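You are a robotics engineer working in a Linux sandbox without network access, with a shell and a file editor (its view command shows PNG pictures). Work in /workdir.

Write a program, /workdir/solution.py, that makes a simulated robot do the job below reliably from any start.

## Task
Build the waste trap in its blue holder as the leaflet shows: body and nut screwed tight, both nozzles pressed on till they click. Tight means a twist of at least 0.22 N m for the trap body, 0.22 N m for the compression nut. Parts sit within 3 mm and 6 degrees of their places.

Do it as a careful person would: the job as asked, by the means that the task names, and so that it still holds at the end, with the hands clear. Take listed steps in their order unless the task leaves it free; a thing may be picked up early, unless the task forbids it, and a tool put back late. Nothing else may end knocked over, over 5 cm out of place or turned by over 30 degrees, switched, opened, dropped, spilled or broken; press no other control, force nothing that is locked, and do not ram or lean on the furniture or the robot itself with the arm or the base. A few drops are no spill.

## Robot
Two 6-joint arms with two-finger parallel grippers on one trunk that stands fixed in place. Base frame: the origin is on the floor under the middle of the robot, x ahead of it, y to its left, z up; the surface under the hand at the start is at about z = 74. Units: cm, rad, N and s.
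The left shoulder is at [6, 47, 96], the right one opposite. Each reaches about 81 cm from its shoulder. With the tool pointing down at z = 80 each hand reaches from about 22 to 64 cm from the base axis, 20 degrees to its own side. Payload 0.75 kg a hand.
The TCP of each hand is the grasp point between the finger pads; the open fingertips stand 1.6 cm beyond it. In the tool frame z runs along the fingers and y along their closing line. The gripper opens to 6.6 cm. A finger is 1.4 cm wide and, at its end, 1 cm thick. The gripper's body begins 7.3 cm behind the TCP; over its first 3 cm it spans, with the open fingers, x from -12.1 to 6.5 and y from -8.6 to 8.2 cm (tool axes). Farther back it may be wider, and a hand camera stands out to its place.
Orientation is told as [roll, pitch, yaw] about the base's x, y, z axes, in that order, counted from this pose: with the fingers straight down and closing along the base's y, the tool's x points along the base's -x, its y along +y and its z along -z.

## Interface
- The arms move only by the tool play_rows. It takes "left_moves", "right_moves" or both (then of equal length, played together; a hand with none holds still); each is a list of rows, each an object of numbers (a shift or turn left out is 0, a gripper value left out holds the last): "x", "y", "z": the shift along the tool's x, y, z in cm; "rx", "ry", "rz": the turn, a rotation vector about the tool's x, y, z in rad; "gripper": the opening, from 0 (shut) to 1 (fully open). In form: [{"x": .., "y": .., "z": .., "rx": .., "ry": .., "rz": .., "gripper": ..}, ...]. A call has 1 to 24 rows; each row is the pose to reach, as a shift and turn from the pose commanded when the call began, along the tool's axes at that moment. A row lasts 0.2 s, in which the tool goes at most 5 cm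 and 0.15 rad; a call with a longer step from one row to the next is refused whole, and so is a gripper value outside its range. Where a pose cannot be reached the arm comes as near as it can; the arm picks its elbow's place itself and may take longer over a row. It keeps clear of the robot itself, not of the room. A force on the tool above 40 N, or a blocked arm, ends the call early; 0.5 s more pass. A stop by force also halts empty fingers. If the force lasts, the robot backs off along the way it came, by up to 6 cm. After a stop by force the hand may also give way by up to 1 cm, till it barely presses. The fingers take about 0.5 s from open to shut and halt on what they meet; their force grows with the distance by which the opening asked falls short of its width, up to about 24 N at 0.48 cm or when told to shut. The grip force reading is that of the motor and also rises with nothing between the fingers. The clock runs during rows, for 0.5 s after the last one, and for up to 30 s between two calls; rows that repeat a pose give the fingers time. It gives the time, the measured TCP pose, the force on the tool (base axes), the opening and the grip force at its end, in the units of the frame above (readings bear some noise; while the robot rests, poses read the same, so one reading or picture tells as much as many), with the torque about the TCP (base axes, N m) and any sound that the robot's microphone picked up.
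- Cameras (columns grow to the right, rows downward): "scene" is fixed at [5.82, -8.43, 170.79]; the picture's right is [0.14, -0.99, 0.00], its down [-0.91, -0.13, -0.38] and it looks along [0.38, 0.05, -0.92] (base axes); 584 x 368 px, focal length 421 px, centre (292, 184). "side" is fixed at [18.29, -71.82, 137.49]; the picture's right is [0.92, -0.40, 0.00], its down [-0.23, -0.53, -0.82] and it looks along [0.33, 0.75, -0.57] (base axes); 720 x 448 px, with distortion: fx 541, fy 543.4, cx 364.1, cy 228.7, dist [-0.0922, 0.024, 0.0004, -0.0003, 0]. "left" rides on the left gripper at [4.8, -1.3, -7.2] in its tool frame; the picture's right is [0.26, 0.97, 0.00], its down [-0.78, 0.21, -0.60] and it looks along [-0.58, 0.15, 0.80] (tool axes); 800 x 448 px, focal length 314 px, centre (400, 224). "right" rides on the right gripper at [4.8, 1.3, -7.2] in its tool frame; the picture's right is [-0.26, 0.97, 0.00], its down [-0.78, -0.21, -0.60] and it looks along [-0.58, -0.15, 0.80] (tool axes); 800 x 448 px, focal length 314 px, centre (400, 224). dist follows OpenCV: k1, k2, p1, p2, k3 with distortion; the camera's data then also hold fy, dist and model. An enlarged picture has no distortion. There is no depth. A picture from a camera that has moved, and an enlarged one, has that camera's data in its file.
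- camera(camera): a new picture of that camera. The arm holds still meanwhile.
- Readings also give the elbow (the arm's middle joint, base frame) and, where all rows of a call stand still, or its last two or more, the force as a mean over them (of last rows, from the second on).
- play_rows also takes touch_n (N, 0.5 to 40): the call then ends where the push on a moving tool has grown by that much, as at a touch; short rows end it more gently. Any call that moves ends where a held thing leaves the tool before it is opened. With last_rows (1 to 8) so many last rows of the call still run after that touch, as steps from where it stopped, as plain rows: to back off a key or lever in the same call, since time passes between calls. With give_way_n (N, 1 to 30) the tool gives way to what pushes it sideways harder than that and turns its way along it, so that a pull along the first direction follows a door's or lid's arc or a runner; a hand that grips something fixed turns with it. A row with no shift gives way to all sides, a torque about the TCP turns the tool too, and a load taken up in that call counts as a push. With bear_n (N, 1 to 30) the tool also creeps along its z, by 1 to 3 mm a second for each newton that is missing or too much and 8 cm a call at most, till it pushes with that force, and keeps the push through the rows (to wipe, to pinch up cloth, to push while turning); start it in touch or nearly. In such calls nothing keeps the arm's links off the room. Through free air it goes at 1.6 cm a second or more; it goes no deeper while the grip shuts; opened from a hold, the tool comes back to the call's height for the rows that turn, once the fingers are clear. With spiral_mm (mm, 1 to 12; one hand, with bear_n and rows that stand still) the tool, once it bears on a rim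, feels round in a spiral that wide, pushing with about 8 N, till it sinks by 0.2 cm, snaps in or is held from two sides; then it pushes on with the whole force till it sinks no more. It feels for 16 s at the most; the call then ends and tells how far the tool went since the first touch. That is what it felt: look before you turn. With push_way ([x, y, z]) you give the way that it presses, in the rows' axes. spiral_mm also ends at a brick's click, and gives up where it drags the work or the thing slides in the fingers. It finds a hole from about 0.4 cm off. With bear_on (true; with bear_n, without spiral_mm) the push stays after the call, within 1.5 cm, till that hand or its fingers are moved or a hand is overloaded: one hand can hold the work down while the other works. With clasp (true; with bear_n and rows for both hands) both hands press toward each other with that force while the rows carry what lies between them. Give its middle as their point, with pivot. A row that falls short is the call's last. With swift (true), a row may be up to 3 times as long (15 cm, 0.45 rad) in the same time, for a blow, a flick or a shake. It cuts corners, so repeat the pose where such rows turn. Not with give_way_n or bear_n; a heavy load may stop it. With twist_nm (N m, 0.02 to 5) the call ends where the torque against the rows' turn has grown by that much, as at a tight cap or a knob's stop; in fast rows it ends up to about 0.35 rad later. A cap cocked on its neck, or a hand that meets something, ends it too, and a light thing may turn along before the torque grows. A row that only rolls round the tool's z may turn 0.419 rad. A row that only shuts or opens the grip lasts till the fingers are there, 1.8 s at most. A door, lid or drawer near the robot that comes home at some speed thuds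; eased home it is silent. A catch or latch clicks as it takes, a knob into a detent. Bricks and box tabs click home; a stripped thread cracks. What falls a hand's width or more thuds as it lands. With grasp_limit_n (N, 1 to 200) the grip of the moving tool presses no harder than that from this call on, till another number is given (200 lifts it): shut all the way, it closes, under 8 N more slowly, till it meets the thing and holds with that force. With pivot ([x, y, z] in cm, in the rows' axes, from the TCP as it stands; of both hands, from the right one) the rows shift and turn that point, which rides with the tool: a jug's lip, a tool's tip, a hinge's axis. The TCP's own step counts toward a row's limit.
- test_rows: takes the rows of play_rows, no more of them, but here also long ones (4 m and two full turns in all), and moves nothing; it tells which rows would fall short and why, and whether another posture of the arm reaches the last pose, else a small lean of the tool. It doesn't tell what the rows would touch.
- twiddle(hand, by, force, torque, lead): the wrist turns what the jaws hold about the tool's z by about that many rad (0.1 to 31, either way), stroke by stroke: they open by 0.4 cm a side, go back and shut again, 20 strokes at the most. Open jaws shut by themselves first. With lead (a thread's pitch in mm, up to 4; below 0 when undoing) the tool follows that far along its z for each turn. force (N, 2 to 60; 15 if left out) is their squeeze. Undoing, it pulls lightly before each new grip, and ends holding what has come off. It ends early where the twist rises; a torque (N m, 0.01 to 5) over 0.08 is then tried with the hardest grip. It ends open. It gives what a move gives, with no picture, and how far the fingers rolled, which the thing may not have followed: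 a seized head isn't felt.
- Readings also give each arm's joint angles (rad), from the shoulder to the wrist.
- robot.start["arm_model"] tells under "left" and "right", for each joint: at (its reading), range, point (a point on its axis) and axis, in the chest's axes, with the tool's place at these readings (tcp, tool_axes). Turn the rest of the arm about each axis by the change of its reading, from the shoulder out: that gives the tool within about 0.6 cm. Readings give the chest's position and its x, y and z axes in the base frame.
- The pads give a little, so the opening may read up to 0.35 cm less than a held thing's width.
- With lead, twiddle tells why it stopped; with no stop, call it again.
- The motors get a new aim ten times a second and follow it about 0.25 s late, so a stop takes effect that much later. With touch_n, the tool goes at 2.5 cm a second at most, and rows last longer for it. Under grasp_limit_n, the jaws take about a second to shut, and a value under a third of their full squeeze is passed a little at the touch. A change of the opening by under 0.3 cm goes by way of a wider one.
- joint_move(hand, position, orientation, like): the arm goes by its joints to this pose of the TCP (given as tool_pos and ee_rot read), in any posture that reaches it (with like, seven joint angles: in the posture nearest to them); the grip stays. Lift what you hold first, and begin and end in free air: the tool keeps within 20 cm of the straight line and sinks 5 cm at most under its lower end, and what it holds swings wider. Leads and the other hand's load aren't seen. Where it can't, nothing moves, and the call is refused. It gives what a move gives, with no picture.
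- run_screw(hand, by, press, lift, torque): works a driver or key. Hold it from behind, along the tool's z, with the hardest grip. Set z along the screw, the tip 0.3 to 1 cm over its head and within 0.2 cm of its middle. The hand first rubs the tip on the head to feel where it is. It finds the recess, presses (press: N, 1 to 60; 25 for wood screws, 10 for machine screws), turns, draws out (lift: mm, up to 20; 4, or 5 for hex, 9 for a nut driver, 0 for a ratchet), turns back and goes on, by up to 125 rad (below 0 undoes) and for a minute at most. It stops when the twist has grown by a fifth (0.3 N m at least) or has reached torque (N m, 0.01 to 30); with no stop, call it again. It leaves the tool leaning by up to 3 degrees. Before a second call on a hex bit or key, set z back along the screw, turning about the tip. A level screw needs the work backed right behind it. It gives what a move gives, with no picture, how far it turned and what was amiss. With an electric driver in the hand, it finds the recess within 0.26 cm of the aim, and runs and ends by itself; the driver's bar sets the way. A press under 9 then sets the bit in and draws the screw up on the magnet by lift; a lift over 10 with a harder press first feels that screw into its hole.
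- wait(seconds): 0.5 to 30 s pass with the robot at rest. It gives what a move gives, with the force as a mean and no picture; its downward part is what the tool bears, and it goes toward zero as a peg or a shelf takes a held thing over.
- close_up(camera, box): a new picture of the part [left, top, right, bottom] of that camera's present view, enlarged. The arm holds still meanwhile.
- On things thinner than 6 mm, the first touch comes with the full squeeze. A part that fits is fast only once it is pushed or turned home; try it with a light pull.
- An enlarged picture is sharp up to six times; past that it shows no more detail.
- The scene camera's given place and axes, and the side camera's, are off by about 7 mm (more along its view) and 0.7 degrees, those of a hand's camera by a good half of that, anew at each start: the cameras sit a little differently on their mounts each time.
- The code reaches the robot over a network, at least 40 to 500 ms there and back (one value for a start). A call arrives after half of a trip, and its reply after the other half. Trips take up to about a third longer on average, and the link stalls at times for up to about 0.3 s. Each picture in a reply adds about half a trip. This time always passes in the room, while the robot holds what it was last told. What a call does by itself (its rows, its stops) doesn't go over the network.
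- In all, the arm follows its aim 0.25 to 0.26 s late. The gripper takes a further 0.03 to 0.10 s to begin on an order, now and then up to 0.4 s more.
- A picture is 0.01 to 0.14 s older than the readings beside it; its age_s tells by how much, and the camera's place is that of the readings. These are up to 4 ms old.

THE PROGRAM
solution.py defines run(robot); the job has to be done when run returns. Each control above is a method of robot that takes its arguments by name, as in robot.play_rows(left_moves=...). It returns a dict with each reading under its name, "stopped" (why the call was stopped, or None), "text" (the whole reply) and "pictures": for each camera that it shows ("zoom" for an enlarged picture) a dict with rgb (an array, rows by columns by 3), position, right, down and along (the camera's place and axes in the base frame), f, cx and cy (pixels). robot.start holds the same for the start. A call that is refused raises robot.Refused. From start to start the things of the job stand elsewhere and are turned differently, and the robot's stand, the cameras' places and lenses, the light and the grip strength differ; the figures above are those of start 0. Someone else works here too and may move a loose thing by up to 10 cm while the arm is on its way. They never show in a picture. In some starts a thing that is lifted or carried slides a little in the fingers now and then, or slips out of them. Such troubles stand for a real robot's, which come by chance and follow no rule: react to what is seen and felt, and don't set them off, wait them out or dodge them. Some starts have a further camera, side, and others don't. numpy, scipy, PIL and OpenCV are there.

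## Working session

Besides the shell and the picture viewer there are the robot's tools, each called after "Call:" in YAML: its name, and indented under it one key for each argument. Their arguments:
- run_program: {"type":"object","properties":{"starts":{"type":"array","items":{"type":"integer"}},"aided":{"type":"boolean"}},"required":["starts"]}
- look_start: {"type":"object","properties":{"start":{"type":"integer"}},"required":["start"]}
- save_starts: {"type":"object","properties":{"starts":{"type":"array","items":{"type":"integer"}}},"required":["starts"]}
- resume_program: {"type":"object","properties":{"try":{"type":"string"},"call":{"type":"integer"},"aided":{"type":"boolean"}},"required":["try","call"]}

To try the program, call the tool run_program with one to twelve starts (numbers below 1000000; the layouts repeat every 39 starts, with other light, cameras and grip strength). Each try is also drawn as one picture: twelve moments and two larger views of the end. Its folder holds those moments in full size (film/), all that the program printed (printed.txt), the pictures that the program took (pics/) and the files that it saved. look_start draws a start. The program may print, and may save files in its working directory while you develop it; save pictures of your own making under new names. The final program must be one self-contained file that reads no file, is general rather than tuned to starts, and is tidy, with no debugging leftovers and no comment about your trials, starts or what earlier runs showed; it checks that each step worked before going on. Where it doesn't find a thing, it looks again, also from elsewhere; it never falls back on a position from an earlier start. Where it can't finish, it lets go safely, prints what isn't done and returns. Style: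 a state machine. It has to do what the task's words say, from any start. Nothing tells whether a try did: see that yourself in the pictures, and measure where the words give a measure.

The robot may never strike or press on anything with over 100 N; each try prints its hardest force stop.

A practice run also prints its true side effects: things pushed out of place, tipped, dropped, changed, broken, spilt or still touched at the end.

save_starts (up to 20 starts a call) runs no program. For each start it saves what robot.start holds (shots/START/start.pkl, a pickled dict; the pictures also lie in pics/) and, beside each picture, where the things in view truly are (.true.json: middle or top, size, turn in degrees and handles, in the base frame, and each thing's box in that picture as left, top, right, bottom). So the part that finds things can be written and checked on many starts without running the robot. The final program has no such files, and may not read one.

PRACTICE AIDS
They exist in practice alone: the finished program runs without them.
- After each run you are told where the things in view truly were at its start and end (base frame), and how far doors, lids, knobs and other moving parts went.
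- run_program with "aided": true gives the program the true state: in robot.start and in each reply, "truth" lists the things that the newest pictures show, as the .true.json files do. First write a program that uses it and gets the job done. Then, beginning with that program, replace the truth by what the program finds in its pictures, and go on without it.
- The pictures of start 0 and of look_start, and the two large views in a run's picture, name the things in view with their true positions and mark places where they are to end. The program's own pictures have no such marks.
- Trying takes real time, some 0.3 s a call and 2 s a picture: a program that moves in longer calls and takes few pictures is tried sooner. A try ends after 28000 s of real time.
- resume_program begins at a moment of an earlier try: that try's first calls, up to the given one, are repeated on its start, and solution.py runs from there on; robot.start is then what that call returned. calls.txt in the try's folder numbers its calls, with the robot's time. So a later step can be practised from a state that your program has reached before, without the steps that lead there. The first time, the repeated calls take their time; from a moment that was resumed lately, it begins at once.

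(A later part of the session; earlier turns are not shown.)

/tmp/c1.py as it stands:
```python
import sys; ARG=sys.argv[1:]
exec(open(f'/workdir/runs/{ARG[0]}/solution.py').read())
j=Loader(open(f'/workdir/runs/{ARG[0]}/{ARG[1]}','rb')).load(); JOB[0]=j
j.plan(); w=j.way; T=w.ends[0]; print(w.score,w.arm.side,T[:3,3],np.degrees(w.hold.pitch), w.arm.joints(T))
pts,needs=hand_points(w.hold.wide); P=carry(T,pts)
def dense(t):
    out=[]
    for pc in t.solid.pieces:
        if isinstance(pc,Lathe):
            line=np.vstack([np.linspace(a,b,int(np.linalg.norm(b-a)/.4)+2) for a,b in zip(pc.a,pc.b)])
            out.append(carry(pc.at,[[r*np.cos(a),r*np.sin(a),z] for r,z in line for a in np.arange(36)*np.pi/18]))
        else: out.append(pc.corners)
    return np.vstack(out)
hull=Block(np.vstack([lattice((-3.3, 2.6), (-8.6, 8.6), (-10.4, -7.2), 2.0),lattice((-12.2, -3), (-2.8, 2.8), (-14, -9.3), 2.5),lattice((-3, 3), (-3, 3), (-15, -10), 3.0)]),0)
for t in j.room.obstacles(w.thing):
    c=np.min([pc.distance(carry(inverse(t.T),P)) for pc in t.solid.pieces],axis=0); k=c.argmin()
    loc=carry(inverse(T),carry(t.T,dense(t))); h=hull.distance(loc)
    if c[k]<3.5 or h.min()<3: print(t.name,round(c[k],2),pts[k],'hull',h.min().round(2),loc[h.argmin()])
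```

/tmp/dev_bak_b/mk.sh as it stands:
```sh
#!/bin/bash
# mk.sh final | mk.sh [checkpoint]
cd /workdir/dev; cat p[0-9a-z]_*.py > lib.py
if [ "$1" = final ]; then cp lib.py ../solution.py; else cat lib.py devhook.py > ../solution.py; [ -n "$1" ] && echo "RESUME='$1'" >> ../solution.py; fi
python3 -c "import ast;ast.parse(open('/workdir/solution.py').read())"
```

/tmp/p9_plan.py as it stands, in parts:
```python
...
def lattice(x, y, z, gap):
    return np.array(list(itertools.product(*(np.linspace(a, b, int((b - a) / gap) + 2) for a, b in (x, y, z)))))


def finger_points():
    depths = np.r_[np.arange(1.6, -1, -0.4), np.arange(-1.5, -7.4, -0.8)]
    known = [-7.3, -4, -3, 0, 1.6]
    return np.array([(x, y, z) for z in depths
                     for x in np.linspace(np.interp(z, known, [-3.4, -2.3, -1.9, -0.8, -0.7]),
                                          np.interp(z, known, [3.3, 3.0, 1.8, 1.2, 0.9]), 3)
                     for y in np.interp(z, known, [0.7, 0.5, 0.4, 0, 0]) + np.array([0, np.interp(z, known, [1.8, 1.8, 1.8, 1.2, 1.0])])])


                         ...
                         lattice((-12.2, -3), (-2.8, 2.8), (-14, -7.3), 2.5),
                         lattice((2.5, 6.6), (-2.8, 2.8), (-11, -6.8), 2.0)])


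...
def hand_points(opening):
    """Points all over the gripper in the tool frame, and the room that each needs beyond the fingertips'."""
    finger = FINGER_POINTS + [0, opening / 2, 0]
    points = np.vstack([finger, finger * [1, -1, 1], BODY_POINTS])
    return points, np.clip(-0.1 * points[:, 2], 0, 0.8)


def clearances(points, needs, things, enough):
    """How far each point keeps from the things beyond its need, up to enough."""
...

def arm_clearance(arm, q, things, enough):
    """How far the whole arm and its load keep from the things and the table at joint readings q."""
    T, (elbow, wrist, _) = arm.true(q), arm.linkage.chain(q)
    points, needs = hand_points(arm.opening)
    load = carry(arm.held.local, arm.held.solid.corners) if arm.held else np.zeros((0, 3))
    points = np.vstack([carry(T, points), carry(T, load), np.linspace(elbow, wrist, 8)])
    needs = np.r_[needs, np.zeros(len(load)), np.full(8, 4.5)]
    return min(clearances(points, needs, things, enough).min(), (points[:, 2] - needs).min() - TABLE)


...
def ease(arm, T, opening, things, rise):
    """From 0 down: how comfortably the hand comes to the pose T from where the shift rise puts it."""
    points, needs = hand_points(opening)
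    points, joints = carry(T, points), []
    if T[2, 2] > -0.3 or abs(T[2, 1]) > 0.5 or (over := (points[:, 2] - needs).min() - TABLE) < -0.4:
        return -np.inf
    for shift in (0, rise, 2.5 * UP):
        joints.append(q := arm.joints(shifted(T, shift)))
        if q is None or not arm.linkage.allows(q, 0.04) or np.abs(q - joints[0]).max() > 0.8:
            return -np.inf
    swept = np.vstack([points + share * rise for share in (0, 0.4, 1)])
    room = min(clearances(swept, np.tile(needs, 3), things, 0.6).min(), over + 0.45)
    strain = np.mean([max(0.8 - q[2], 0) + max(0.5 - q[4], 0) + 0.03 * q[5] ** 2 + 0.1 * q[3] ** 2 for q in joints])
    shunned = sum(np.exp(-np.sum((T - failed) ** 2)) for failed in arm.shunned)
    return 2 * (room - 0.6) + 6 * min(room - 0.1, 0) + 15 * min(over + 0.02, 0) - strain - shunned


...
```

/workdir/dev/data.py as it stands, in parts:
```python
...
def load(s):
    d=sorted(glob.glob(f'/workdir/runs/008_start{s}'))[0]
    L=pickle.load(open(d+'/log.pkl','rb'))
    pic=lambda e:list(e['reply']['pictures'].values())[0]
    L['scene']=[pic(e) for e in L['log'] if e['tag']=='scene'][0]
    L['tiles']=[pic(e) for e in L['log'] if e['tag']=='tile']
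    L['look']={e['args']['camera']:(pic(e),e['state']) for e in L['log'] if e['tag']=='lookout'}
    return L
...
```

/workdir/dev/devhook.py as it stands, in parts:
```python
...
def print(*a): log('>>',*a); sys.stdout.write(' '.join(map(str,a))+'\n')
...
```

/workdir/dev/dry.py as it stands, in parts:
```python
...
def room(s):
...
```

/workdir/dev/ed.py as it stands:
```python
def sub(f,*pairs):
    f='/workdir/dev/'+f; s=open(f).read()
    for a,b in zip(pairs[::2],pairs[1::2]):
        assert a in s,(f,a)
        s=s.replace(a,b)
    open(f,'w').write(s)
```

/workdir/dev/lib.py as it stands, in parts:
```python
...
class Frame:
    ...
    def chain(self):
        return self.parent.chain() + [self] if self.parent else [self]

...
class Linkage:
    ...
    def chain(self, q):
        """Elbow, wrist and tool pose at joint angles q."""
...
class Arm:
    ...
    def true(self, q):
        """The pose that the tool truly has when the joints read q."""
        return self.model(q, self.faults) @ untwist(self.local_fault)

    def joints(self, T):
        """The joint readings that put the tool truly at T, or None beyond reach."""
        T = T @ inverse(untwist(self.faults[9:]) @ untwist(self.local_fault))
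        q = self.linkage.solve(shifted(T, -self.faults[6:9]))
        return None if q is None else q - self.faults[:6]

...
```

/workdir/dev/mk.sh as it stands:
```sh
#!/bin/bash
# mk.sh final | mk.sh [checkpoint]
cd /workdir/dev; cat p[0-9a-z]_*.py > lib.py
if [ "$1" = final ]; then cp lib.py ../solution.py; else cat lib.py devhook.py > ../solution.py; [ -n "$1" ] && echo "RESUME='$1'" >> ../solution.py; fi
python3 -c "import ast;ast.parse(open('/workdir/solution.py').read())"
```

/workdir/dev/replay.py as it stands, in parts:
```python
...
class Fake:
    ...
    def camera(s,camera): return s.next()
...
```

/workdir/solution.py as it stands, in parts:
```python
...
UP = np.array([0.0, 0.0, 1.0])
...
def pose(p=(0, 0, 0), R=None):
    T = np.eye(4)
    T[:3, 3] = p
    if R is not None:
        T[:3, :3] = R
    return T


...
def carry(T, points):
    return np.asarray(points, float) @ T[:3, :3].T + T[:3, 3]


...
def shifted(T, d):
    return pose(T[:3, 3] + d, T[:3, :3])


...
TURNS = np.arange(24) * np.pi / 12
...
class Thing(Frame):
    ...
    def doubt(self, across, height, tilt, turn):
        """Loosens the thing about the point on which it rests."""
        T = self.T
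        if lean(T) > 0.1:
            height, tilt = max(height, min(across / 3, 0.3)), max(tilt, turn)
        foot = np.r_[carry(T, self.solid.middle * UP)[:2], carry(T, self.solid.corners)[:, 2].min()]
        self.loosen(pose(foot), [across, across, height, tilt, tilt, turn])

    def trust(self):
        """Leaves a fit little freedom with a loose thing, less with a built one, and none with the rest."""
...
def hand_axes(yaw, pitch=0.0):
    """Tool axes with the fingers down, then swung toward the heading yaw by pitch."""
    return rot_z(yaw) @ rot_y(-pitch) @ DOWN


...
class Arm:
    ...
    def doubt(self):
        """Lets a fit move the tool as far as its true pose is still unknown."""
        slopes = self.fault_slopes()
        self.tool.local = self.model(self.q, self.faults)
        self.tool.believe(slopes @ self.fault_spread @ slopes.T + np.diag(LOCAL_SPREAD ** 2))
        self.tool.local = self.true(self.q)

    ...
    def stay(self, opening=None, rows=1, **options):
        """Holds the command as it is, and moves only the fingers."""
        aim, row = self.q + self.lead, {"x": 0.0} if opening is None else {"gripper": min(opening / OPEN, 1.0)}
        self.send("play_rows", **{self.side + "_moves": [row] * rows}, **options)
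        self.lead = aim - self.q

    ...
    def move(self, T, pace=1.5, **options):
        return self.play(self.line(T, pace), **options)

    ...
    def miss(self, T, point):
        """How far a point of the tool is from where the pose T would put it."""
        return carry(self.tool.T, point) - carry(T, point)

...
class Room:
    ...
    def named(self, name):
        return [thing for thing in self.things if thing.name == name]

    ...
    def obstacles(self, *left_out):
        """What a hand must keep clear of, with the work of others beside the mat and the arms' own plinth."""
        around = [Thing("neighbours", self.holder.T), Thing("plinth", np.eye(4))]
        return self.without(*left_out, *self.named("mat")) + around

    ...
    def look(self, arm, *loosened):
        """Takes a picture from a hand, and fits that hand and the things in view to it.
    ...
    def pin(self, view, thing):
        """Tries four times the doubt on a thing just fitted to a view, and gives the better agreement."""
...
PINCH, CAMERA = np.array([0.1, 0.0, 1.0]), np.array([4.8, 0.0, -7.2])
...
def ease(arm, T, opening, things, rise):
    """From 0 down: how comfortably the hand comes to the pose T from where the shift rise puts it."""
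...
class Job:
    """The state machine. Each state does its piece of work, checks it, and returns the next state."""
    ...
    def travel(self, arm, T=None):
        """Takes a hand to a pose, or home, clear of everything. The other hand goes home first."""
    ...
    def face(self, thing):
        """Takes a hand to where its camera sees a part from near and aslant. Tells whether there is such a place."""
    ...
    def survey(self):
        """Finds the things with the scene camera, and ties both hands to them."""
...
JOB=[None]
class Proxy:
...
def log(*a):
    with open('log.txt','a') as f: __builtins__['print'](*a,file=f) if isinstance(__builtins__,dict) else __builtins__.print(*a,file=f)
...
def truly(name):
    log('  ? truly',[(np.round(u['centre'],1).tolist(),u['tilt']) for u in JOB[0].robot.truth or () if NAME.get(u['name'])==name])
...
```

```bash
cd /workdir/dev; sed -i 's/T=w.ends\[0\]/T=w.thing.T@w.hold.T/' /tmp/c1.py; python3 /tmp/c1.py 024_start93 ck_469_choose.pkl; rm -f log.txt; python3 - <<'E'
import json,numpy as np
for d,n in(('028_start211','393'),):
    import glob
    for f in sorted(glob.glob(f'/workdir/runs/{d}/pics/*.json'))[-60:-30]: print(f[-18:],json.load(open(f))['position'],end='; ')
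E
```

```text
-1.097821042277138 left [44.92  6.07 76.11] -11.459155902616466 [0.76 1.07 0.82 0.17 1.28 1.25]
holder 1.22 [0.9  2.79 1.6 ] hull 7.79 [ 6.47 -1.87  0.59]
board 1.89 [-0.95 -4.12 -0.4 ] hull 7.03 [-8.87  5.67 -1.29]
pipe 2.86 [  6.6   2.8 -11. ] hull 5.88 [  8.82   4.09 -12.49]
body 1.91 [ 6.6   0.93 -6.8 ] hull 5.59 [ 7.53  0.   -2.15]
nut 2.56 [ 6.6   0.93 -8.2 ] hull 6.22 [ 9.07  0.01 -8.51]
cone 3.32 [ 6.6   0.93 -9.6 ] hull 6.85 [ 9.85 -0.13 -9.76]
pics/253_left.json [37.03, 3.9, 98.01]; pics/255_left.json [36.94, 4.0, 97.16]; pics/263_left.json [37.0, 3.93, 96.03]; pics/269_left.json [36.97, 3.97, 98.48]; ics/272_right.json [37.19, -16.37, 84.63]; ics/274_right.json [37.74, -15.74, 82.26]; ics/279_right.json [38.08, -15.35, 82.77]; ics/281_right.json [36.62, -5.38, 96.12]; ics/283_right.json [36.88, -5.84, 94.8]; ics/293_right.json [36.46, -6.7, 96.92]; pics/297_left.json [43.76, -3.38, 98.94]; pics/312_left.json [43.57, -3.17, 96.99]; pics/329_left.json [43.02, -3.22, 96.11]; pics/350_left.json [46.42, 1.68, 99.34]; ics/354_right.json [49.49, -8.15, 94.64]; ics/357_right.json [50.07, -8.34, 92.27]; ics/363_right.json [50.46, -8.18, 93.48]; ics/365_right.json [39.8, -7.23, 105.94]; ics/367_right.json [39.91, -7.48, 105.51]; ics/384_right.json [39.99, -8.1, 103.18]; pics/387_left.json [28.54, 17.75, 88.34]; pics/389_left.json [28.71, 17.44, 85.17]; pics/393_left.json [28.73, 17.05, 86.29]; pics/395_left.json [36.32, 9.29, 104.52]; pics/398_left.json [36.25, 9.45, 103.91]; pics/411_left.json [36.19, 9.67, 104.6]; ics/414_right.json [43.46, -21.98, 88.54]; ics/416_right.json [43.53, -21.76, 85.42]; ics/422_right.json [43.9, -21.69, 86.36]; ics/424_right.json [36.59, -7.47, 105.14]; 
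```

```bash
cd /workdir/dev; bash mk.sh; cat >> ../solution.py <<'E'
def run(robot):
  try:
    job=JOB[0]=Job(Proxy(robot)); job.survey(); room=job.room; pipe=room.named('pipe')[0]; arm=job.arms[1]; job.part,job.arm=pipe,arm
    job.face(pipe); pipe.doubt(.5,.05,.02,.1); v=room.look(arm,pipe); room.pin(v,pipe); top=carry(pipe.T,11.5*UP); log('top',top)
    for off in ((-7.6,-6.6),(-7.6,6.6),(6.5,6.6),(6.5,-6.6)):
        best=(-9,None)
        for yaw in TURNS:
            R=hand_axes(yaw); T=pose(top-R@np.array([*off,-9.8]),R); e=ease(arm,T,2.0,room.obstacles(pipe),5*UP)
            if e>best[0]: best=(e,T)
        log('off',off,best[0]); T=best[1]
        if T is None or best[0]<-2: continue
        arm.stay(2.0); job.travel(arm,shifted(T,5.5*UP)); pipe.trust(); room.look(arm)
        for h in (3,2,1.3,.6,0):
            arm.move(shifted(T,h*UP),.4); log('  depth',9.8-h,'miss',arm.miss(shifted(T,h*UP),PINCH),'F',arm.force,'M',arm.moment)
            if arm.miss(shifted(T,h*UP),PINCH)[2]>.6: break
        robot.camera(camera='scene'); truly('pipe')
        arm.move(shifted(T,6*UP),.7)
  except Exception: log(traceback.format_exc())
E
```

```text
(no output)
```

Call:
run_program:
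  starts: [211]
  aided: true

```text
start 211: the program ran to its end; ended at 142 s after 54 calls; force stops 0; side effects: none; picture: runs/031_start211/film.png
truly, at the start (base frame, cm): trap bottom middle [38.2, 16.8, 76.8], turned 179.0 degrees; crumb catcher middle [39.4, 25.9, 76.5], turned 20.0 degrees; large seal middle [59.0, 11.8, 75.8], turned -84.0 degrees; cone washer middle [34.1, 2.2, 74.4], turned 35.0 degrees; inlet pipe middle [57.9, -8.3, 80.5], turned 5.0 degrees; check valve middle [31.6, 11.5, 75.4], turned -2.0 degrees; check valve middle [49.6, -19.5, 75.4], turned -44.0 degrees; inlet washer middle [48.5, 27.0, 74.6], turned 45.0 degrees; trap body middle [49.3, 17.0, 77.9], turned -100.0 degrees; compression nut middle [42.9, -8.7, 75.1], turned 146.0 degrees; hose nozzle middle [51.0, 7.3, 76.2], turned -145.0 degrees; hose nozzle middle [30.7, -13.3, 76.2], turned -140.0 degrees; cloth rail middle [39.9, -37.7, 74.7], turned -90.0 degrees; white jet middle [33.7, 34.4, 74.6], turned -90.0 degrees; hub nut middle [40.0, 35.0, 74.9], turned -90.0 degrees; white jet middle [33.7, 39.1, 74.6], turned -90.0 degrees
truly, at the end (base frame, cm): trap bottom middle [38.2, 16.8, 76.8], turned 179.0 degrees; crumb catcher middle [39.4, 25.9, 76.5], turned 20.0 degrees; large seal middle [59.0, 11.8, 75.8], turned -84.0 degrees; cone washer middle [34.1, 2.2, 74.4], turned 35.0 degrees; inlet pipe middle [56.6, -15.0, 76.3], turned -59.0 degrees; check valve middle [31.6, 11.5, 75.4], turned -2.0 degrees; check valve middle [49.6, -19.5, 75.4], turned -44.0 degrees; inlet washer middle [48.5, 27.0, 74.6], turned 45.0 degrees; trap body middle [49.3, 17.0, 77.9], turned -100.0 degrees; compression nut middle [47.2, -13.5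, 75.1], turned 148.0 degrees; hose nozzle middle [51.0, 7.3, 76.2], turned -145.0 degrees; hose nozzle middle [30.7, -13.3, 76.2], turned -140.0 degrees; parts board middle [60.5, -3.2, 75.5], turned -84.0 degrees; cloth rail middle [39.9, -37.7, 74.7], turned -90.0 degrees; leaflet middle [78.0, 2.4, 87.3], turned -89.0 degrees; orange jet middle [33.7, 43.8, 74.8], turned -90.0 degrees
```

```bash
cd /workdir/dev; bash mk.sh; cat ../runs/031_start211/log.txt | cut -c1-150
```

```text
survey [0] t=0 bottom
  . look 14 r [0.18 0.3  0.08] [-0.1  0.1 -0.1] 
  . pin pipe 0.53
top [58.03 -8.06 86.32]
off (-7.6, -6.6) -0.002958602000631481
  . look 17 r [ 0.01 -0.09  0.15] [0.5 0.2 0.3] 
  depth 6.800000000000001 miss [ 0.01  0.05 -0.2 ] F [-4.4 -4.7 -1.7] M [ 0.08 -0.27  0.02]
  depth 7.800000000000001 miss [0.05 0.05 0.08] F [-7.3 -5.4 -0.6] M [ 0.11 -0.07 -0.03]
  depth 8.5 miss [-0.1  -0.02  0.09] F [0.7 0.7 1.5] M [-0.01  0.25  0.  ]
  depth 9.200000000000001 miss [0.34 0.31 0.82] F [0.4 0.  7.6] M [0.28 0.01 0.02]
  ? truly [([57.9, -8.3, 80.5], 0)]
off (-7.6, 6.6) -0.00018247766087248313
  . look 25 r [-0.06 -0.02 -0.08] [ 0.1 -0.1  0.1] 
  depth 6.800000000000001 miss [-0.12 -0.11 -0.32] F [ 7.5  4.7 -1.9] M [-0.14  0.17  0.05]
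  depth 7.800000000000001 miss [-0.02 -0.02  0.  ] F [-4.8 -3.4 -0.9] M [ 0.1  -0.27  0.  ]
  depth 8.5 miss [ 0.06  0.01 -0.08] F [10.6  5.5 -1.5] M [-0.13  0.19  0.01]
  depth 9.200000000000001 miss [ 0.14  0.1  -0.05] F [10.9  6.  -0.2] M [-0.08  0.07  0.02]
  depth 9.8 miss [-0.03  0.04 -0.08] F [ 1.3  0.9 -0.1] M [-0.03  0.27 -0.01]
  ? truly [([57.9, -8.3, 80.5], 0)]
off (6.5, 6.6) -0.1104840469085082
  . look 34 r [-0.03 -0.02 -0.03] [-0.2  0.  -0.1] 
  depth 6.800000000000001 miss [ 0.03 -0.09  0.08] F [-5.  -3.1  0. ] M [-0.13  0.18  0.01]
  depth 7.800000000000001 miss [-0.05 -0.04  0.04] F [-7.5 -4.4 -1. ] M [ 0.14 -0.17 -0.03]
  depth 8.5 miss [ 0.04  0.01 -0.01] F [ 5.   3.3 -0.8] M [-0.01  0.    0.02]
  depth 9.200000000000001 miss [0.09 0.06 0.1 ] F [11.6  6.1 -0.4] M [-0.13  0.24  0.02]
  depth 9.8 miss [ 0.    0.02 -0.02] F [-4.4 -3.  -0.4] M [ 0.16 -0.17 -0.01]
  ? truly [([57.9, -8.3, 80.5], 0)]
off (6.5, -6.6) -0.09592893437983707
  . look 44 r [-0.08  0.05  0.12] [-0.2  0.1 -0. ] 
  depth 6.800000000000001 miss [0.03 0.1  0.27] F [9.  8.3 0.5] M [-0.11  0.12 -0.01]
  depth 7.800000000000001 miss [-0.11 -0.02 -0.17] F [-5.6 -4.7 -2. ] M [ 0.12 -0.17 -0.02]
  depth 8.5 miss [-0.07 -0.09 -0.22] F [ 2.7  2.4 -1.4] M [-0.09  0.25 -0.01]
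  depth 9.200000000000001 miss [ 0.01 -0.01  0.2 ] F [ 0.6  2.2 -0.4] M [-0.21  0.14  0.  ]
  depth 9.8 miss [ 0.07  0.11 -0.02] F [ 0.1  0.5 -0.9] M [ 0.12 -0.24  0.01]
  ? truly [([56.6, -15.0, 76.3], 92)]
```

```bash
cd /workdir/runs/031_start211; ls film pics | tr '\n' ' '; python3 - <<'E'
import cv2,glob,numpy as np
fs=sorted(glob.glob('film/*.png'))[6:]
ims=[cv2.resize(cv2.imread(f),(600,400)) for f in fs]
cv2.imwrite('/tmp/m.png',np.vstack([np.hstack(ims[:3]),np.hstack(ims[3:6])]))
E
sed -n 38,54p calls.txt | tr '\n' ';'
```

```text
film: 00_0s.png 01_9s.png 02_30s.png 03_46s.png 04_61s.png 05_70s.png 06_83s.png 07_94s.png 08_107s.png 09_118s.png 10_138s.png 11_142s.png  pics: 000_left.json 000_left.png 000_right.json 000_right.png 000_scene.json 000_scene.png 000_side.json 000_side.png 004_scene.json 004_scene.png 005_zoom.json 005_zoom.png 006_zoom.json 006_zoom.png 007_zoom.json 007_zoom.png 008_zoom.json 008_zoom.png 012_left.json 012_left.png 013_right.json 013_right.png 018_right.json 018_right.png 022_right.json 022_right.png 029_scene.json 029_scene.png 034_right.json 034_right.png 042_scene.json 042_scene.png 047_right.json 047_right.png 055_scene.json 055_scene.png 061_right.json 061_right.png 069_scene.json 069_scene.png 38 100.5 s play_rows;39 102.5 s play_rows;40 104.5 s play_rows;41 106.4 s play_rows;42 106.9 s camera;43 110.7 s play_rows;44 111.9 s play_rows;45 118.2 s play_rows;46 123.2 s play_rows;47 123.7 s camera;48 129.1 s play_rows;49 131.4 s play_rows;50 133.4 s play_rows;51 135.4 s play_rows;52 137.6 s play_rows;53 138.1 s camera;54 141.8 s play_rows;
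```

View /tmp/m.png

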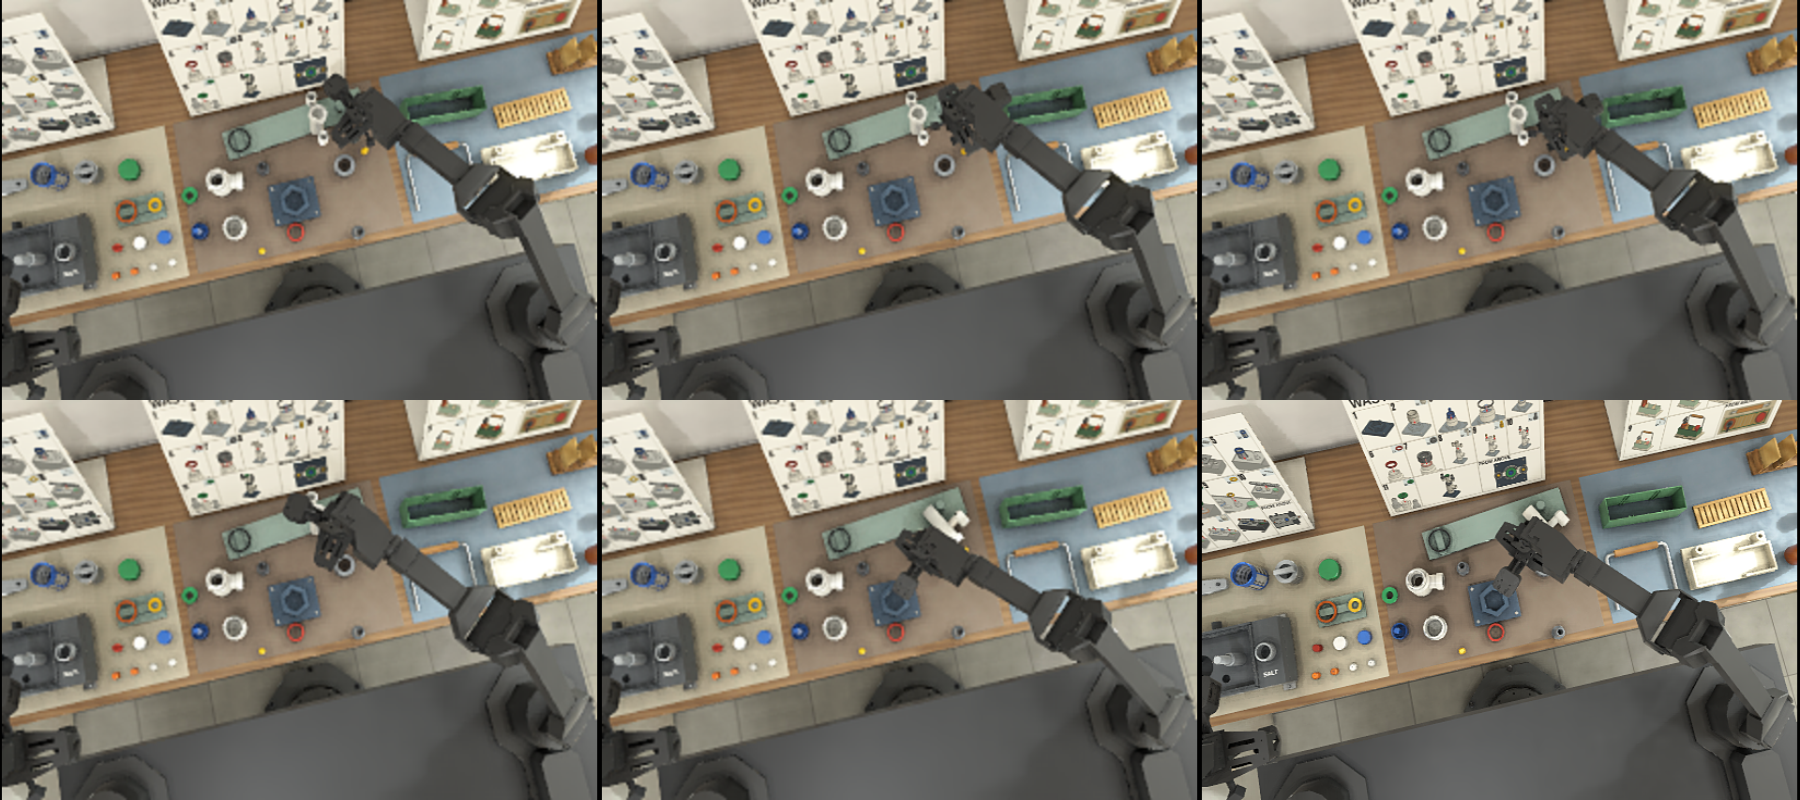

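```bash
cd /workdir/runs/031_start211; python3 - <<'E'
import cv2,glob,numpy as np
a=cv2.imread('v_044.jpg'); b=cv2.imread('film/09_118s.png'); print(b.shape)
h,w=b.shape[:2]; b=cv2.resize(b[int(.1*h):int(.6*h),int(.3*w):int(.8*w)],(700,448),interpolation=cv2.INTER_CUBIC)
cv2.imwrite('/tmp/m.png',np.hstack([a,b]))
E
```

```text
(400, 640, 3)
```

View /tmp/m.png

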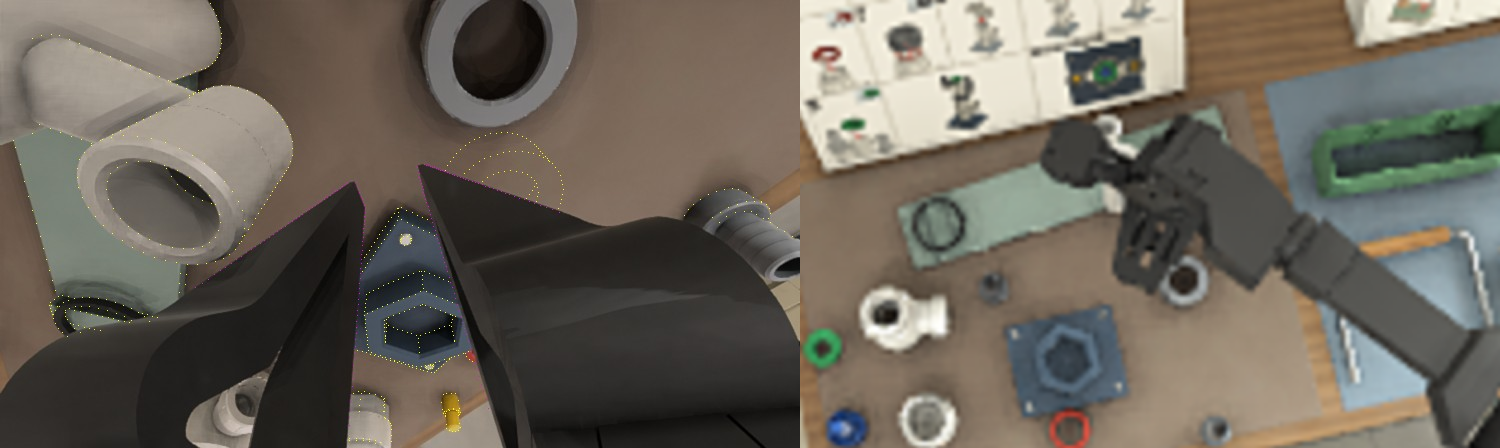

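```bash
cd /workdir/dev; cat d2.sh; sed -n 40,80p dry.py; head -12 plantest.py | cut -c1-200
```

```text
cd /workdir/dev; cat p[0-9a-z]_*.py > lib.py; m=$1; shift; A=(); B=(); i=0; for s in "$@"; do if ((i++%2)); then B+=($s); else A+=($s); fi; done
export OMP_NUM_THREADS=1 OPENBLAS_NUM_THREADS=1; python3 dry.py $m ${A[@]} > /tmp/a.txt 2>&1 & python3 dry.py $m ${B[@]} > /tmp/b.txt 2>&1; wait; cat /tmp/a.txt /tmp/b.txt | sort -s -n
def through(j,mode,seed=0):
    out=''; dice=np.random.default_rng(seed); hit=set(); only=mode.partition(':')[2]
    while j.steps:
        t0=time.time(); n=len(j.steps)
        if only and j.step.name!=only:
            p=j.room.loose(j.step.name)[0]; p.local=j.place(j.step.seat,-np.pi/2); p.hang(j.base); p.built=True; j.steps.pop(0); continue
        if mode!='plain' and n not in hit:
            hit.add(n); p=j.room.loose(j.step.name)[0]; p.sure=True
            if mode.startswith('moved'): p.local=free_spot(j,p,p.T[:3,:3],p.middle,dice,8)
            else:
                opts=[R for R,h in attitudes(p.name) if h>0]; R=opts[dice.integers(len(opts))] if opts else np.eye(3)
                p.local=free_spot(j,p,R,p.middle+(j.room.holder.T[:3,3]-p.middle)*dice.uniform(0,.8),dice,5)
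                out+=f' <{p.name[:3]} {np.degrees(lean(p.T)):.0f} at {(p.middle-j.room.holder.T[:3,3])[:2].round().astype(int).tolist()}>'.replace(', ',',')
        try: j.plan()
        except Trouble as e: out+=f' !!{j.step.name}'; p=j.room.loose(j.step.name)[0]; p.local=j.place(j.step.seat,-np.pi/2); p.hang(j.base); p.built=True; j.steps.pop(0); j.detours=0; continue
        w=j.way; a=w.arm; p=w.thing; p.sure=True
        if p in j.hidden and mode=='plain': p.local=j.hidden.pop(p); out+=' (lean)'; continue
        out+=f" {p.name[:3]}{('>' if lean(w.goal)<.6 else '~') if w.detour else ''}{a.side[0]}{np.degrees(w.hold.pitch):.0f}"+(f'({w.score:.1f})' if w.score<-1.5 else '')+(f'[{time.time()-t0:.0f}s]' if time.time()-t0>8 else '')
        T=p.T@w.hold.T; a.opening=OPEN if ease(a,shifted(T,5*away(T)),OPEN,j.room.obstacles(p),0*UP)>=-1 else w.hold.wide
        out+=go(j,a,shifted(T,5*away(T))); put(a,a.joints(T)); p.hang(a.tool); a.held=p; a.opening=w.hold.width; put(a,a.joints(shifted(T,2.5*UP)))
        out+=go(j,a,shifted(w.goal,3*UP)@inverse(p.local) if w.detour else j.aim(j.step.entry+2)).lower()
        T=w.goal@w.hold.T; p.hang(None); a.held=None; a.opening=OPEN
        if w.detour: p.local=settled(p.name,w.goal); j.detours+=1
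        else: p.local=j.place(j.step.seat,-np.pi/2 if p.name=='body' else heading(w.goal)); p.hang(j.base); p.built=True; j.steps.pop(0); j.detours=0
        put(a,a.joints(T)); path=a.line(shifted(T,(j.over_tips(T)+2.5)*away(T)),.7); put(a,path[-1])
    return out
if __name__=='__main__':
    for s in map(int,ARGS[1:]):
        for mode in ARGS[0].split(','): print(s,through(room(s%25),mode,s),flush=True)
import sys,json,glob,pickle,time,os
src=open('/workdir/dev/lib.py').read(); hook=open('/workdir/dev/devhook.py').read()
hook=hook[:hook.index("@wrapped(Room,'look')")]+hook[hook.index('class Saver'):hook.index('def save(')]
exec(src+hook); del print
np.set_printoptions(precision=1,suppress=True,linewidth=200)
def load(s,run='023'):
    job=Loader(open(sorted(glob.glob(f'/workdir/runs/{run}_start{s}/ck_*choose.pkl'))[0],'rb')).load()
    new=Job.__new__(Job); r=type('R',(),{})(); r.start=pickle.load(open(f'/workdir/shots/{s%39}/start.pkl','rb')); new.__init__(r)
    for a,b in zip(new.arms,job.arms): a.faults=b.faults; a.q=a.home; a.tool.local=a.true(a.q)
    new.room.holder=job.room.holder; new.room.things=job.room.things
    for t in new.room.things: t.__dict__={**Thing(t.name,t.local).__dict__,**t.__dict__}
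    for t in new.room.things:
```

```bash
cd /workdir/dev; bash d2.sh plain $(seq 0 24) > /tmp/base.txt & sleep 5; python3 - <<'E'
from ed import sub
sub('p9_plan.py','''def finger_points():
    depths = np.r_[np.arange(1.6, -1, -0.4), np.arange(-1.5, -7.4, -0.8)]
    known = [-7.3, -4, -3, 0, 1.6]
    return np.array([(x, y, z) for z in depths
                     for x in np.linspace(np.interp(z, known, [-3.4, -2.3, -1.9, -0.8, -0.7]),
                                          np.interp(z, known, [3.3, 3.0, 1.8, 1.2, 0.9]), 3)
                     for y in np.interp(z, known, [0.7, 0.5, 0.4, 0, 0]) + np.array([0, np.interp(z, known, [1.8, 1.8, 1.8, 1.2, 1.0])])])
''','''def finger_points():
    """Points on one finger, from its least and greatest x and y at several z."""
    known, *bounds = np.transpose([(-7.3, -3.4, 3.3, 0.7, 2.5), (-4, -2.3, 3.0, 0.5, 2.3), (-3, -1.9, 1.8, 0.4, 2.2),
                                   (0, -0.8, 1.2, 0, 1.2), (1.6, -0.7, 0.9, 0, 1.0)])
    depths = np.r_[np.arange(1.6, -1, -0.4), np.arange(-1.5, -7.4, -0.8)]
    sections = zip(depths, *(np.interp(depths, known, bound) for bound in bounds))
    return np.array([(x, y, z) for z, x0, x1, y0, y1 in sections for x in np.linspace(x0, x1, 3) for y in (y0, y1)])
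''','''                         lattice((2.5, 6.6), (-2.8, 2.8), (-11, -6.8), 2.0)])
''','''                         lattice((2.5, 6.6), (-2.8, 2.8), (-11, -6.8), 2.0),
                         *(np.linspace((-3.3, y, z), (-12.2, -2.8, z), 7)[1:-1]
                           for y, z in ((-8.6, -7.3), (-8.6, -10.4), (-5.7, -7.3)))])
''','''def arm_clearance(arm, q, things, enough):
    """How far the whole arm and its load keep from the things and the table at joint readings q."""
    T, (elbow, wrist, _) = arm.true(q), arm.linkage.chain(q)
    points, needs = hand_points(arm.opening)
''','''def forearm(arm, q):
    return np.linspace(*arm.linkage.chain(q)[:2], 8)


def arm_clearance(arm, q, things, enough):
    """How far the whole arm and its load keep from the things and the table at joint readings q."""
    T, (points, needs) = arm.true(q), hand_points(arm.opening)
''','np.linspace(elbow, wrist, 8)])','forearm(arm, q)])',
'''    swept = np.vstack([points + share * rise for share in (0, 0.4, 1)])
    room = min(clearances(swept, np.tile(needs, 3), things, 0.6).min(), over + 0.45)
''','''    swept = np.vstack([points, points + 0.4 * rise, points + rise, forearm(arm, joints[0])])
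    room = min(clearances(swept, np.r_[needs, needs, needs, np.full(8, 4.0)], things, 0.6).min(), over + 0.45)
''')
E
wait; cat /tmp/base.txt | cut -c1-200
```

```text
0  botr11 catl11 seal20 bodl20[31s] conl20 nutr11 pip~r-100(-2.9) pipr-72(-1.5) valr20 noz>r6(-2.6)[11s] valr-43(-1.9) nozl20 nozr6 wasr11
1  botl11 catl6 seal6 bodl0 (lean) conl40 nutr6 pipr20 valr20 valr11 nozr20 nozr6 wasl6
2  botr29 catl29 seal29 con>r6 pip>r0(-1.7) bodr20[11s] conr29 nutr29 pipr0 valr11 valr29 nozr6 nozr6 wasr6
3  botr11 catr20 seal29 bodr29 conr40(-1.5) nutr0 pipr6 vall20 valr40 nozr6 nozr6 wasr6
4  botl11 catr6 seal6 bodl0 conl25 nutl-11 pipr11 valr20 valr52(-1.8) nozr20 nozl29(-1.6) wasl6
5  botl11 catl6 seal6 noz>l6 bodl0 pip>r6(-2.3) conr29 nutr20 pipr11 valr20 valr29 nozl6 nozr6 wasr11
6  botl11 catl6 seal6 was>l6[8s] bodl0 (lean) conl40 nutr20 pipr40(-1.8) vall29 valr20 nozl20 nozr20 wasl6
7  botl11 catl6 seal6 was>l29 bodl0 conl11 nutl11 pip>r29(-2.1) pipl11 vall29 vall40 nozl6 nozr40 wasl6
8  botl11 catl11 seal20 con>l11 was>r6[10s] bodl11[9s] conl20 nutr11 pipr20 valr11 vall29 nozl20 nozr6 wasr6
9  botl11 catl6 seal6 con>l20 (lean) bodl0[11s] conl6 nutl11 pipr29 vall20 valr11 nozl6 nozl29 wasl-31(-1.7)
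10  botl11 catl6 seal6 was>l20 bodl0 conl20 nutl0 pipr40(-1.9) vall40 vall52(-1.8) nozr40 nozr20 wasl6
11  botl11 catl11 seal15(-1.8) bodl11[14s] conl29 nutl20 pip~r-95(-2.9) pip~r123(-2.2) pipl-66(-1.5) valr20 valr29 nozr20 nozr6 wasr11
12  botl11 catl6 seal6 bodl0 (lean) conl50(-1.7) nutl6 pipr29 vall11 valr20 nozl20 nozr40(-1.6) wasr48(-2.5)
13  botl11 catl6 seal6 bodl0 conl20 nutl0 pipl29 vall11 vall20 nozl11 nozl0 wasl6
14  botr40 catl6 seal11 bodl0 (lean) noz>r6(-6.2) conr36(-5.5) nutl29 pipl29 vall11 vall20 nozl6 nozr40 wasl6
15  botl11 catr6 seal6 was>l6 bodl0 conl6 nutr6 pip~r-97(-2.7)[12s] pipr-72(-2.0) valr20 valr11 nozr20 nozr6 wasl6
16  botl11 catl6 seal15(-2.5) con>l6 bodl6 conl6 nutr29 pipr20 vall11 valr11 nozl20 nozl20 wasl11
17  botl11 catl11 seal20 bodl11 conl20 nutr0 pipl40(-2.1) valr11 valr20 nozr6 nozr20 wasl20
18  botl11 catl6 seal6 nut>l0 was>l6 bodl0 conl6 nutl0 pipl20 valr11 valr29 nozr11 nozl-11 wasl6
19  botr11 catl6 seal20 bodl11[10s] conr11 nutr6 pipr20 valr11 vall11 nozr6 nozl40 (lean) wasr16
20  botr11 catl20 seal20 val>r11 bodr0 conr40 nutr20 pip~r100(-2.1) pipl-54 valr11 valr11 nozr6 nozr6 wasr20
21  botl11 catl11 seal20 bodl11 conl11 nutr0 pipr11 valr11 valr29 nozr6 nozr20 (lean) wasr63(-2.1)[24s]
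22  botl11 catl6 seal6 bodl0 conl29 nutr29 pipl6 vall11 vall29 nozl6 nozr20 wasr29
23  botl11 catl6 seal6 con>l0 noz>l6 bodl0 conl6 nutl0 pip~r100(-2.2) pipr-66 vall11 vall6 nozl6 nozr20 wasl6
24  botl11 catl6 seal6 val>r11 noz>r6[10s] bodl11[10s] conr20 nutr0 pipr0 valr11 vall11 nozr6 nozr11 wasr-11
```

```bash
cd /workdir/dev; bash d2.sh plain $(seq 0 24) > /tmp/new.txt; diff <(sed 's/\[[0-9]*s\]//g' /tmp/base.txt) <(sed 's/\[[0-9]*s\]//g' /tmp/new.txt) | grep '^>' | cut -c1-200
```

```text
> 0  botr11 catl11 seal20 bodl20 conl20 nutr-11 pip~r-100(-2.9) pipr-72(-1.5) valr20 noz>r6(-2.6) valr-43(-1.9) nozr20 nozl40(-1.9) wasr11
> 2  botr29 catl29 seal29 con>r6 pip>r0(-1.7) bodr20 conr29 nutr29 pipr0 vall20 valr29 nozr6 nozr6 wasr6
> 5  botl11 catl6 seal6 noz>l6 bodl0 pip>r6(-2.3) conr29 nutr29 pipr11 valr20 valr29 nozl6 nozr6 wasr11
> 9  botl11 catl6 seal6 con>l20 (lean) bodl0 conl6 nutr29 pipr29 vall20 valr11 nozl6 nozl29 wasl-31(-1.7)
> 11  botl11 catl11 seal15(-1.8) bodl11 conl29 nutl20 pip~r-95(-2.9) pip~r123(-2.2) pipl-66(-1.5) valr20 valr-11 nozr20 nozr6 wasr11
> 13  botl11 catl6 seal6 bodl0 conl20 nutl0 pipl29 vall11 vall29 nozl11 noz>r20 nozl6 wasl6
> 17  botl11 catl11 seal20 bodl11 conl20 nutr0 pipl40(-2.1) valr11 valr20 nozr6 nozr29 wasl20
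> 20  botr11 catl20 seal20 val>r11 bodr0 conr40 nutr29 pip~r100(-2.1) pipl-54 valr11 valr11 nozr6 nozr6 wasr20
> 22  botl11 catl6 seal6 bodl0 conl29 nutr29 pipl6 vall11 vall-11 nozl6 nozr20 wasr29
> 24  botl11 catl6 seal6 val>r20 noz>l6 bodl11 conr20 nutr0 pipr0 valr11 vall20 nozr6 nozl6 wasr-11
```

```bash
cd /workdir/runs; grep -h "  plan" 028_*/log.txt | awk '$4<-1.7' | cut -c1-150; grep -A12 "^choose.*cone" 028_start209/log.txt | cut -c1-150 | head -30; cd ../dev; awk 'length>120{print FILENAME": "FNR": "length}' p[0-9a-z]_*.py
```

```text
  plan right score -2.64 pitch -95 detour True from [ 48.97 -19.09  75.9 ] lean 86 pipe to [ 52.03 -15.63  76.08] lean 90 cpu 2.5
  plan right score -2.50 pitch 6 detour True from [ 35.95 -16.65  76.22] lean 0 nozzle to [ 52.36 -28.08  74.  ] lean 0 cpu 13.0
  plan right score -1.81 pitch -43 detour False from [ 38.49 -14.31  74.8 ] lean 89 valve to [41.45 -8.86 91.72] lean 0 cpu 3.7
  plan right score -2.29 pitch 6 detour True from [ 52.84 -14.24  80.56] lean 0 pipe to [ 37.49 -23.2   74.  ] lean 0 cpu 3.8
  plan right score -2.92 pitch -95 detour True from [ 57.91 -28.24  76.26] lean 92 pipe to [ 49.35 -23.36  76.11] lean 90 cpu 5.0
  plan right score -3.33 pitch -100 detour True from [ 46.36 -28.1   75.95] lean 86 pipe to [ 46.2  -22.1   76.08] lean 90 cpu 8.7
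  plan right score -2.40 pitch 123 detour True from [ 45.9  -27.85  76.01] lean 87 pipe to [38.49 10.55 76.08] lean 90 cpu 1.8
  plan right score -2.17 pitch 52 detour False from [52.15  1.87 76.21] lean 0 nozzle to [41.28  1.35 92.72] lean 0 cpu 0.9
  plan right score -2.73 pitch 46 detour False from [63.39 -4.7  75.36] lean 0 washer to [41.77  6.24 94.76] lean 0 cpu 4.1
  plan right score -2.08 pitch 36 detour False from [ 65.74 -11.32  75.07] lean 18 cone to [46.85 10.97 87.26] lean 1 cpu 1.6
  plan right score -2.72 pitch -97 detour True from [ 41.65 -14.53  75.88] lean 87 pipe to [ 40.53 -20.55  76.08] lean 90 cpu 9.5
  plan right score -2.12 pitch 100 detour True from [ 58.62 -33.43  75.84] lean 88 pipe to [30.7   3.29 76.08] lean 90 cpu 1.5
  plan right score -2.22 pitch 100 detour True from [61.46 -2.87 78.58] lean 54 pipe to [30.56 -2.6  77.08] lean 90 cpu 4.0
choose [163] t=348 cone
  plan right score -1.50 pitch 38 detour False from [ 65.73 -11.59  75.23] lean 0 cone to [46.85 10.97 87.26] lean 1 cpu 2.7
fetch [163] t=348 cone
  . look 167 r [-0.21 -0.09 -0.35] [ 0.2 -0.3 -0.6] cone[-0.11  0.1  -0.01] [2.6 0.7 0. ]
  ? pin cone 0.25 -> 0.59 moved [ 0.12  0.3  -0.13] lean 3->18
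choose [167] t=368 cone
  plan right score -2.08 pitch 36 detour False from [ 65.74 -11.32  75.07] lean 18 cone to [46.85 10.97 87.26] lean 1 cpu 1.6
fetch [167] t=368 cone
  . look 169 r [ 0.23 -0.15  0.18] [ 0.4  0.5 -0.1] 
  . pin cone 0.64
  . look 171 r [-0.05 -0.07  0.04] [0.4 0.1 0. ] 
  . pin cone 0.50
  . grip 4.17 of 4.29 [-0.07  0.02 -0.  ]
  . look 176 r [0.01 0.02 0.  ] [-0.1  0.1  0.2] cone[ 0.23 -0.07  0.2 ] [-1.2  0.1  0. ]
  . pin cone 0.52
hover [176] t=386 cone
  . look 178 r [0.02 0.1  0.32] [-0.2 -0.1 -0.2] 
  . pin cone 0.59
p2_fit.py: 165: 128
p8_room.py: 160: 126
pa_job.py: 100: 124
pa_job.py: 155: 123
pa_job.py: 358: 127
```

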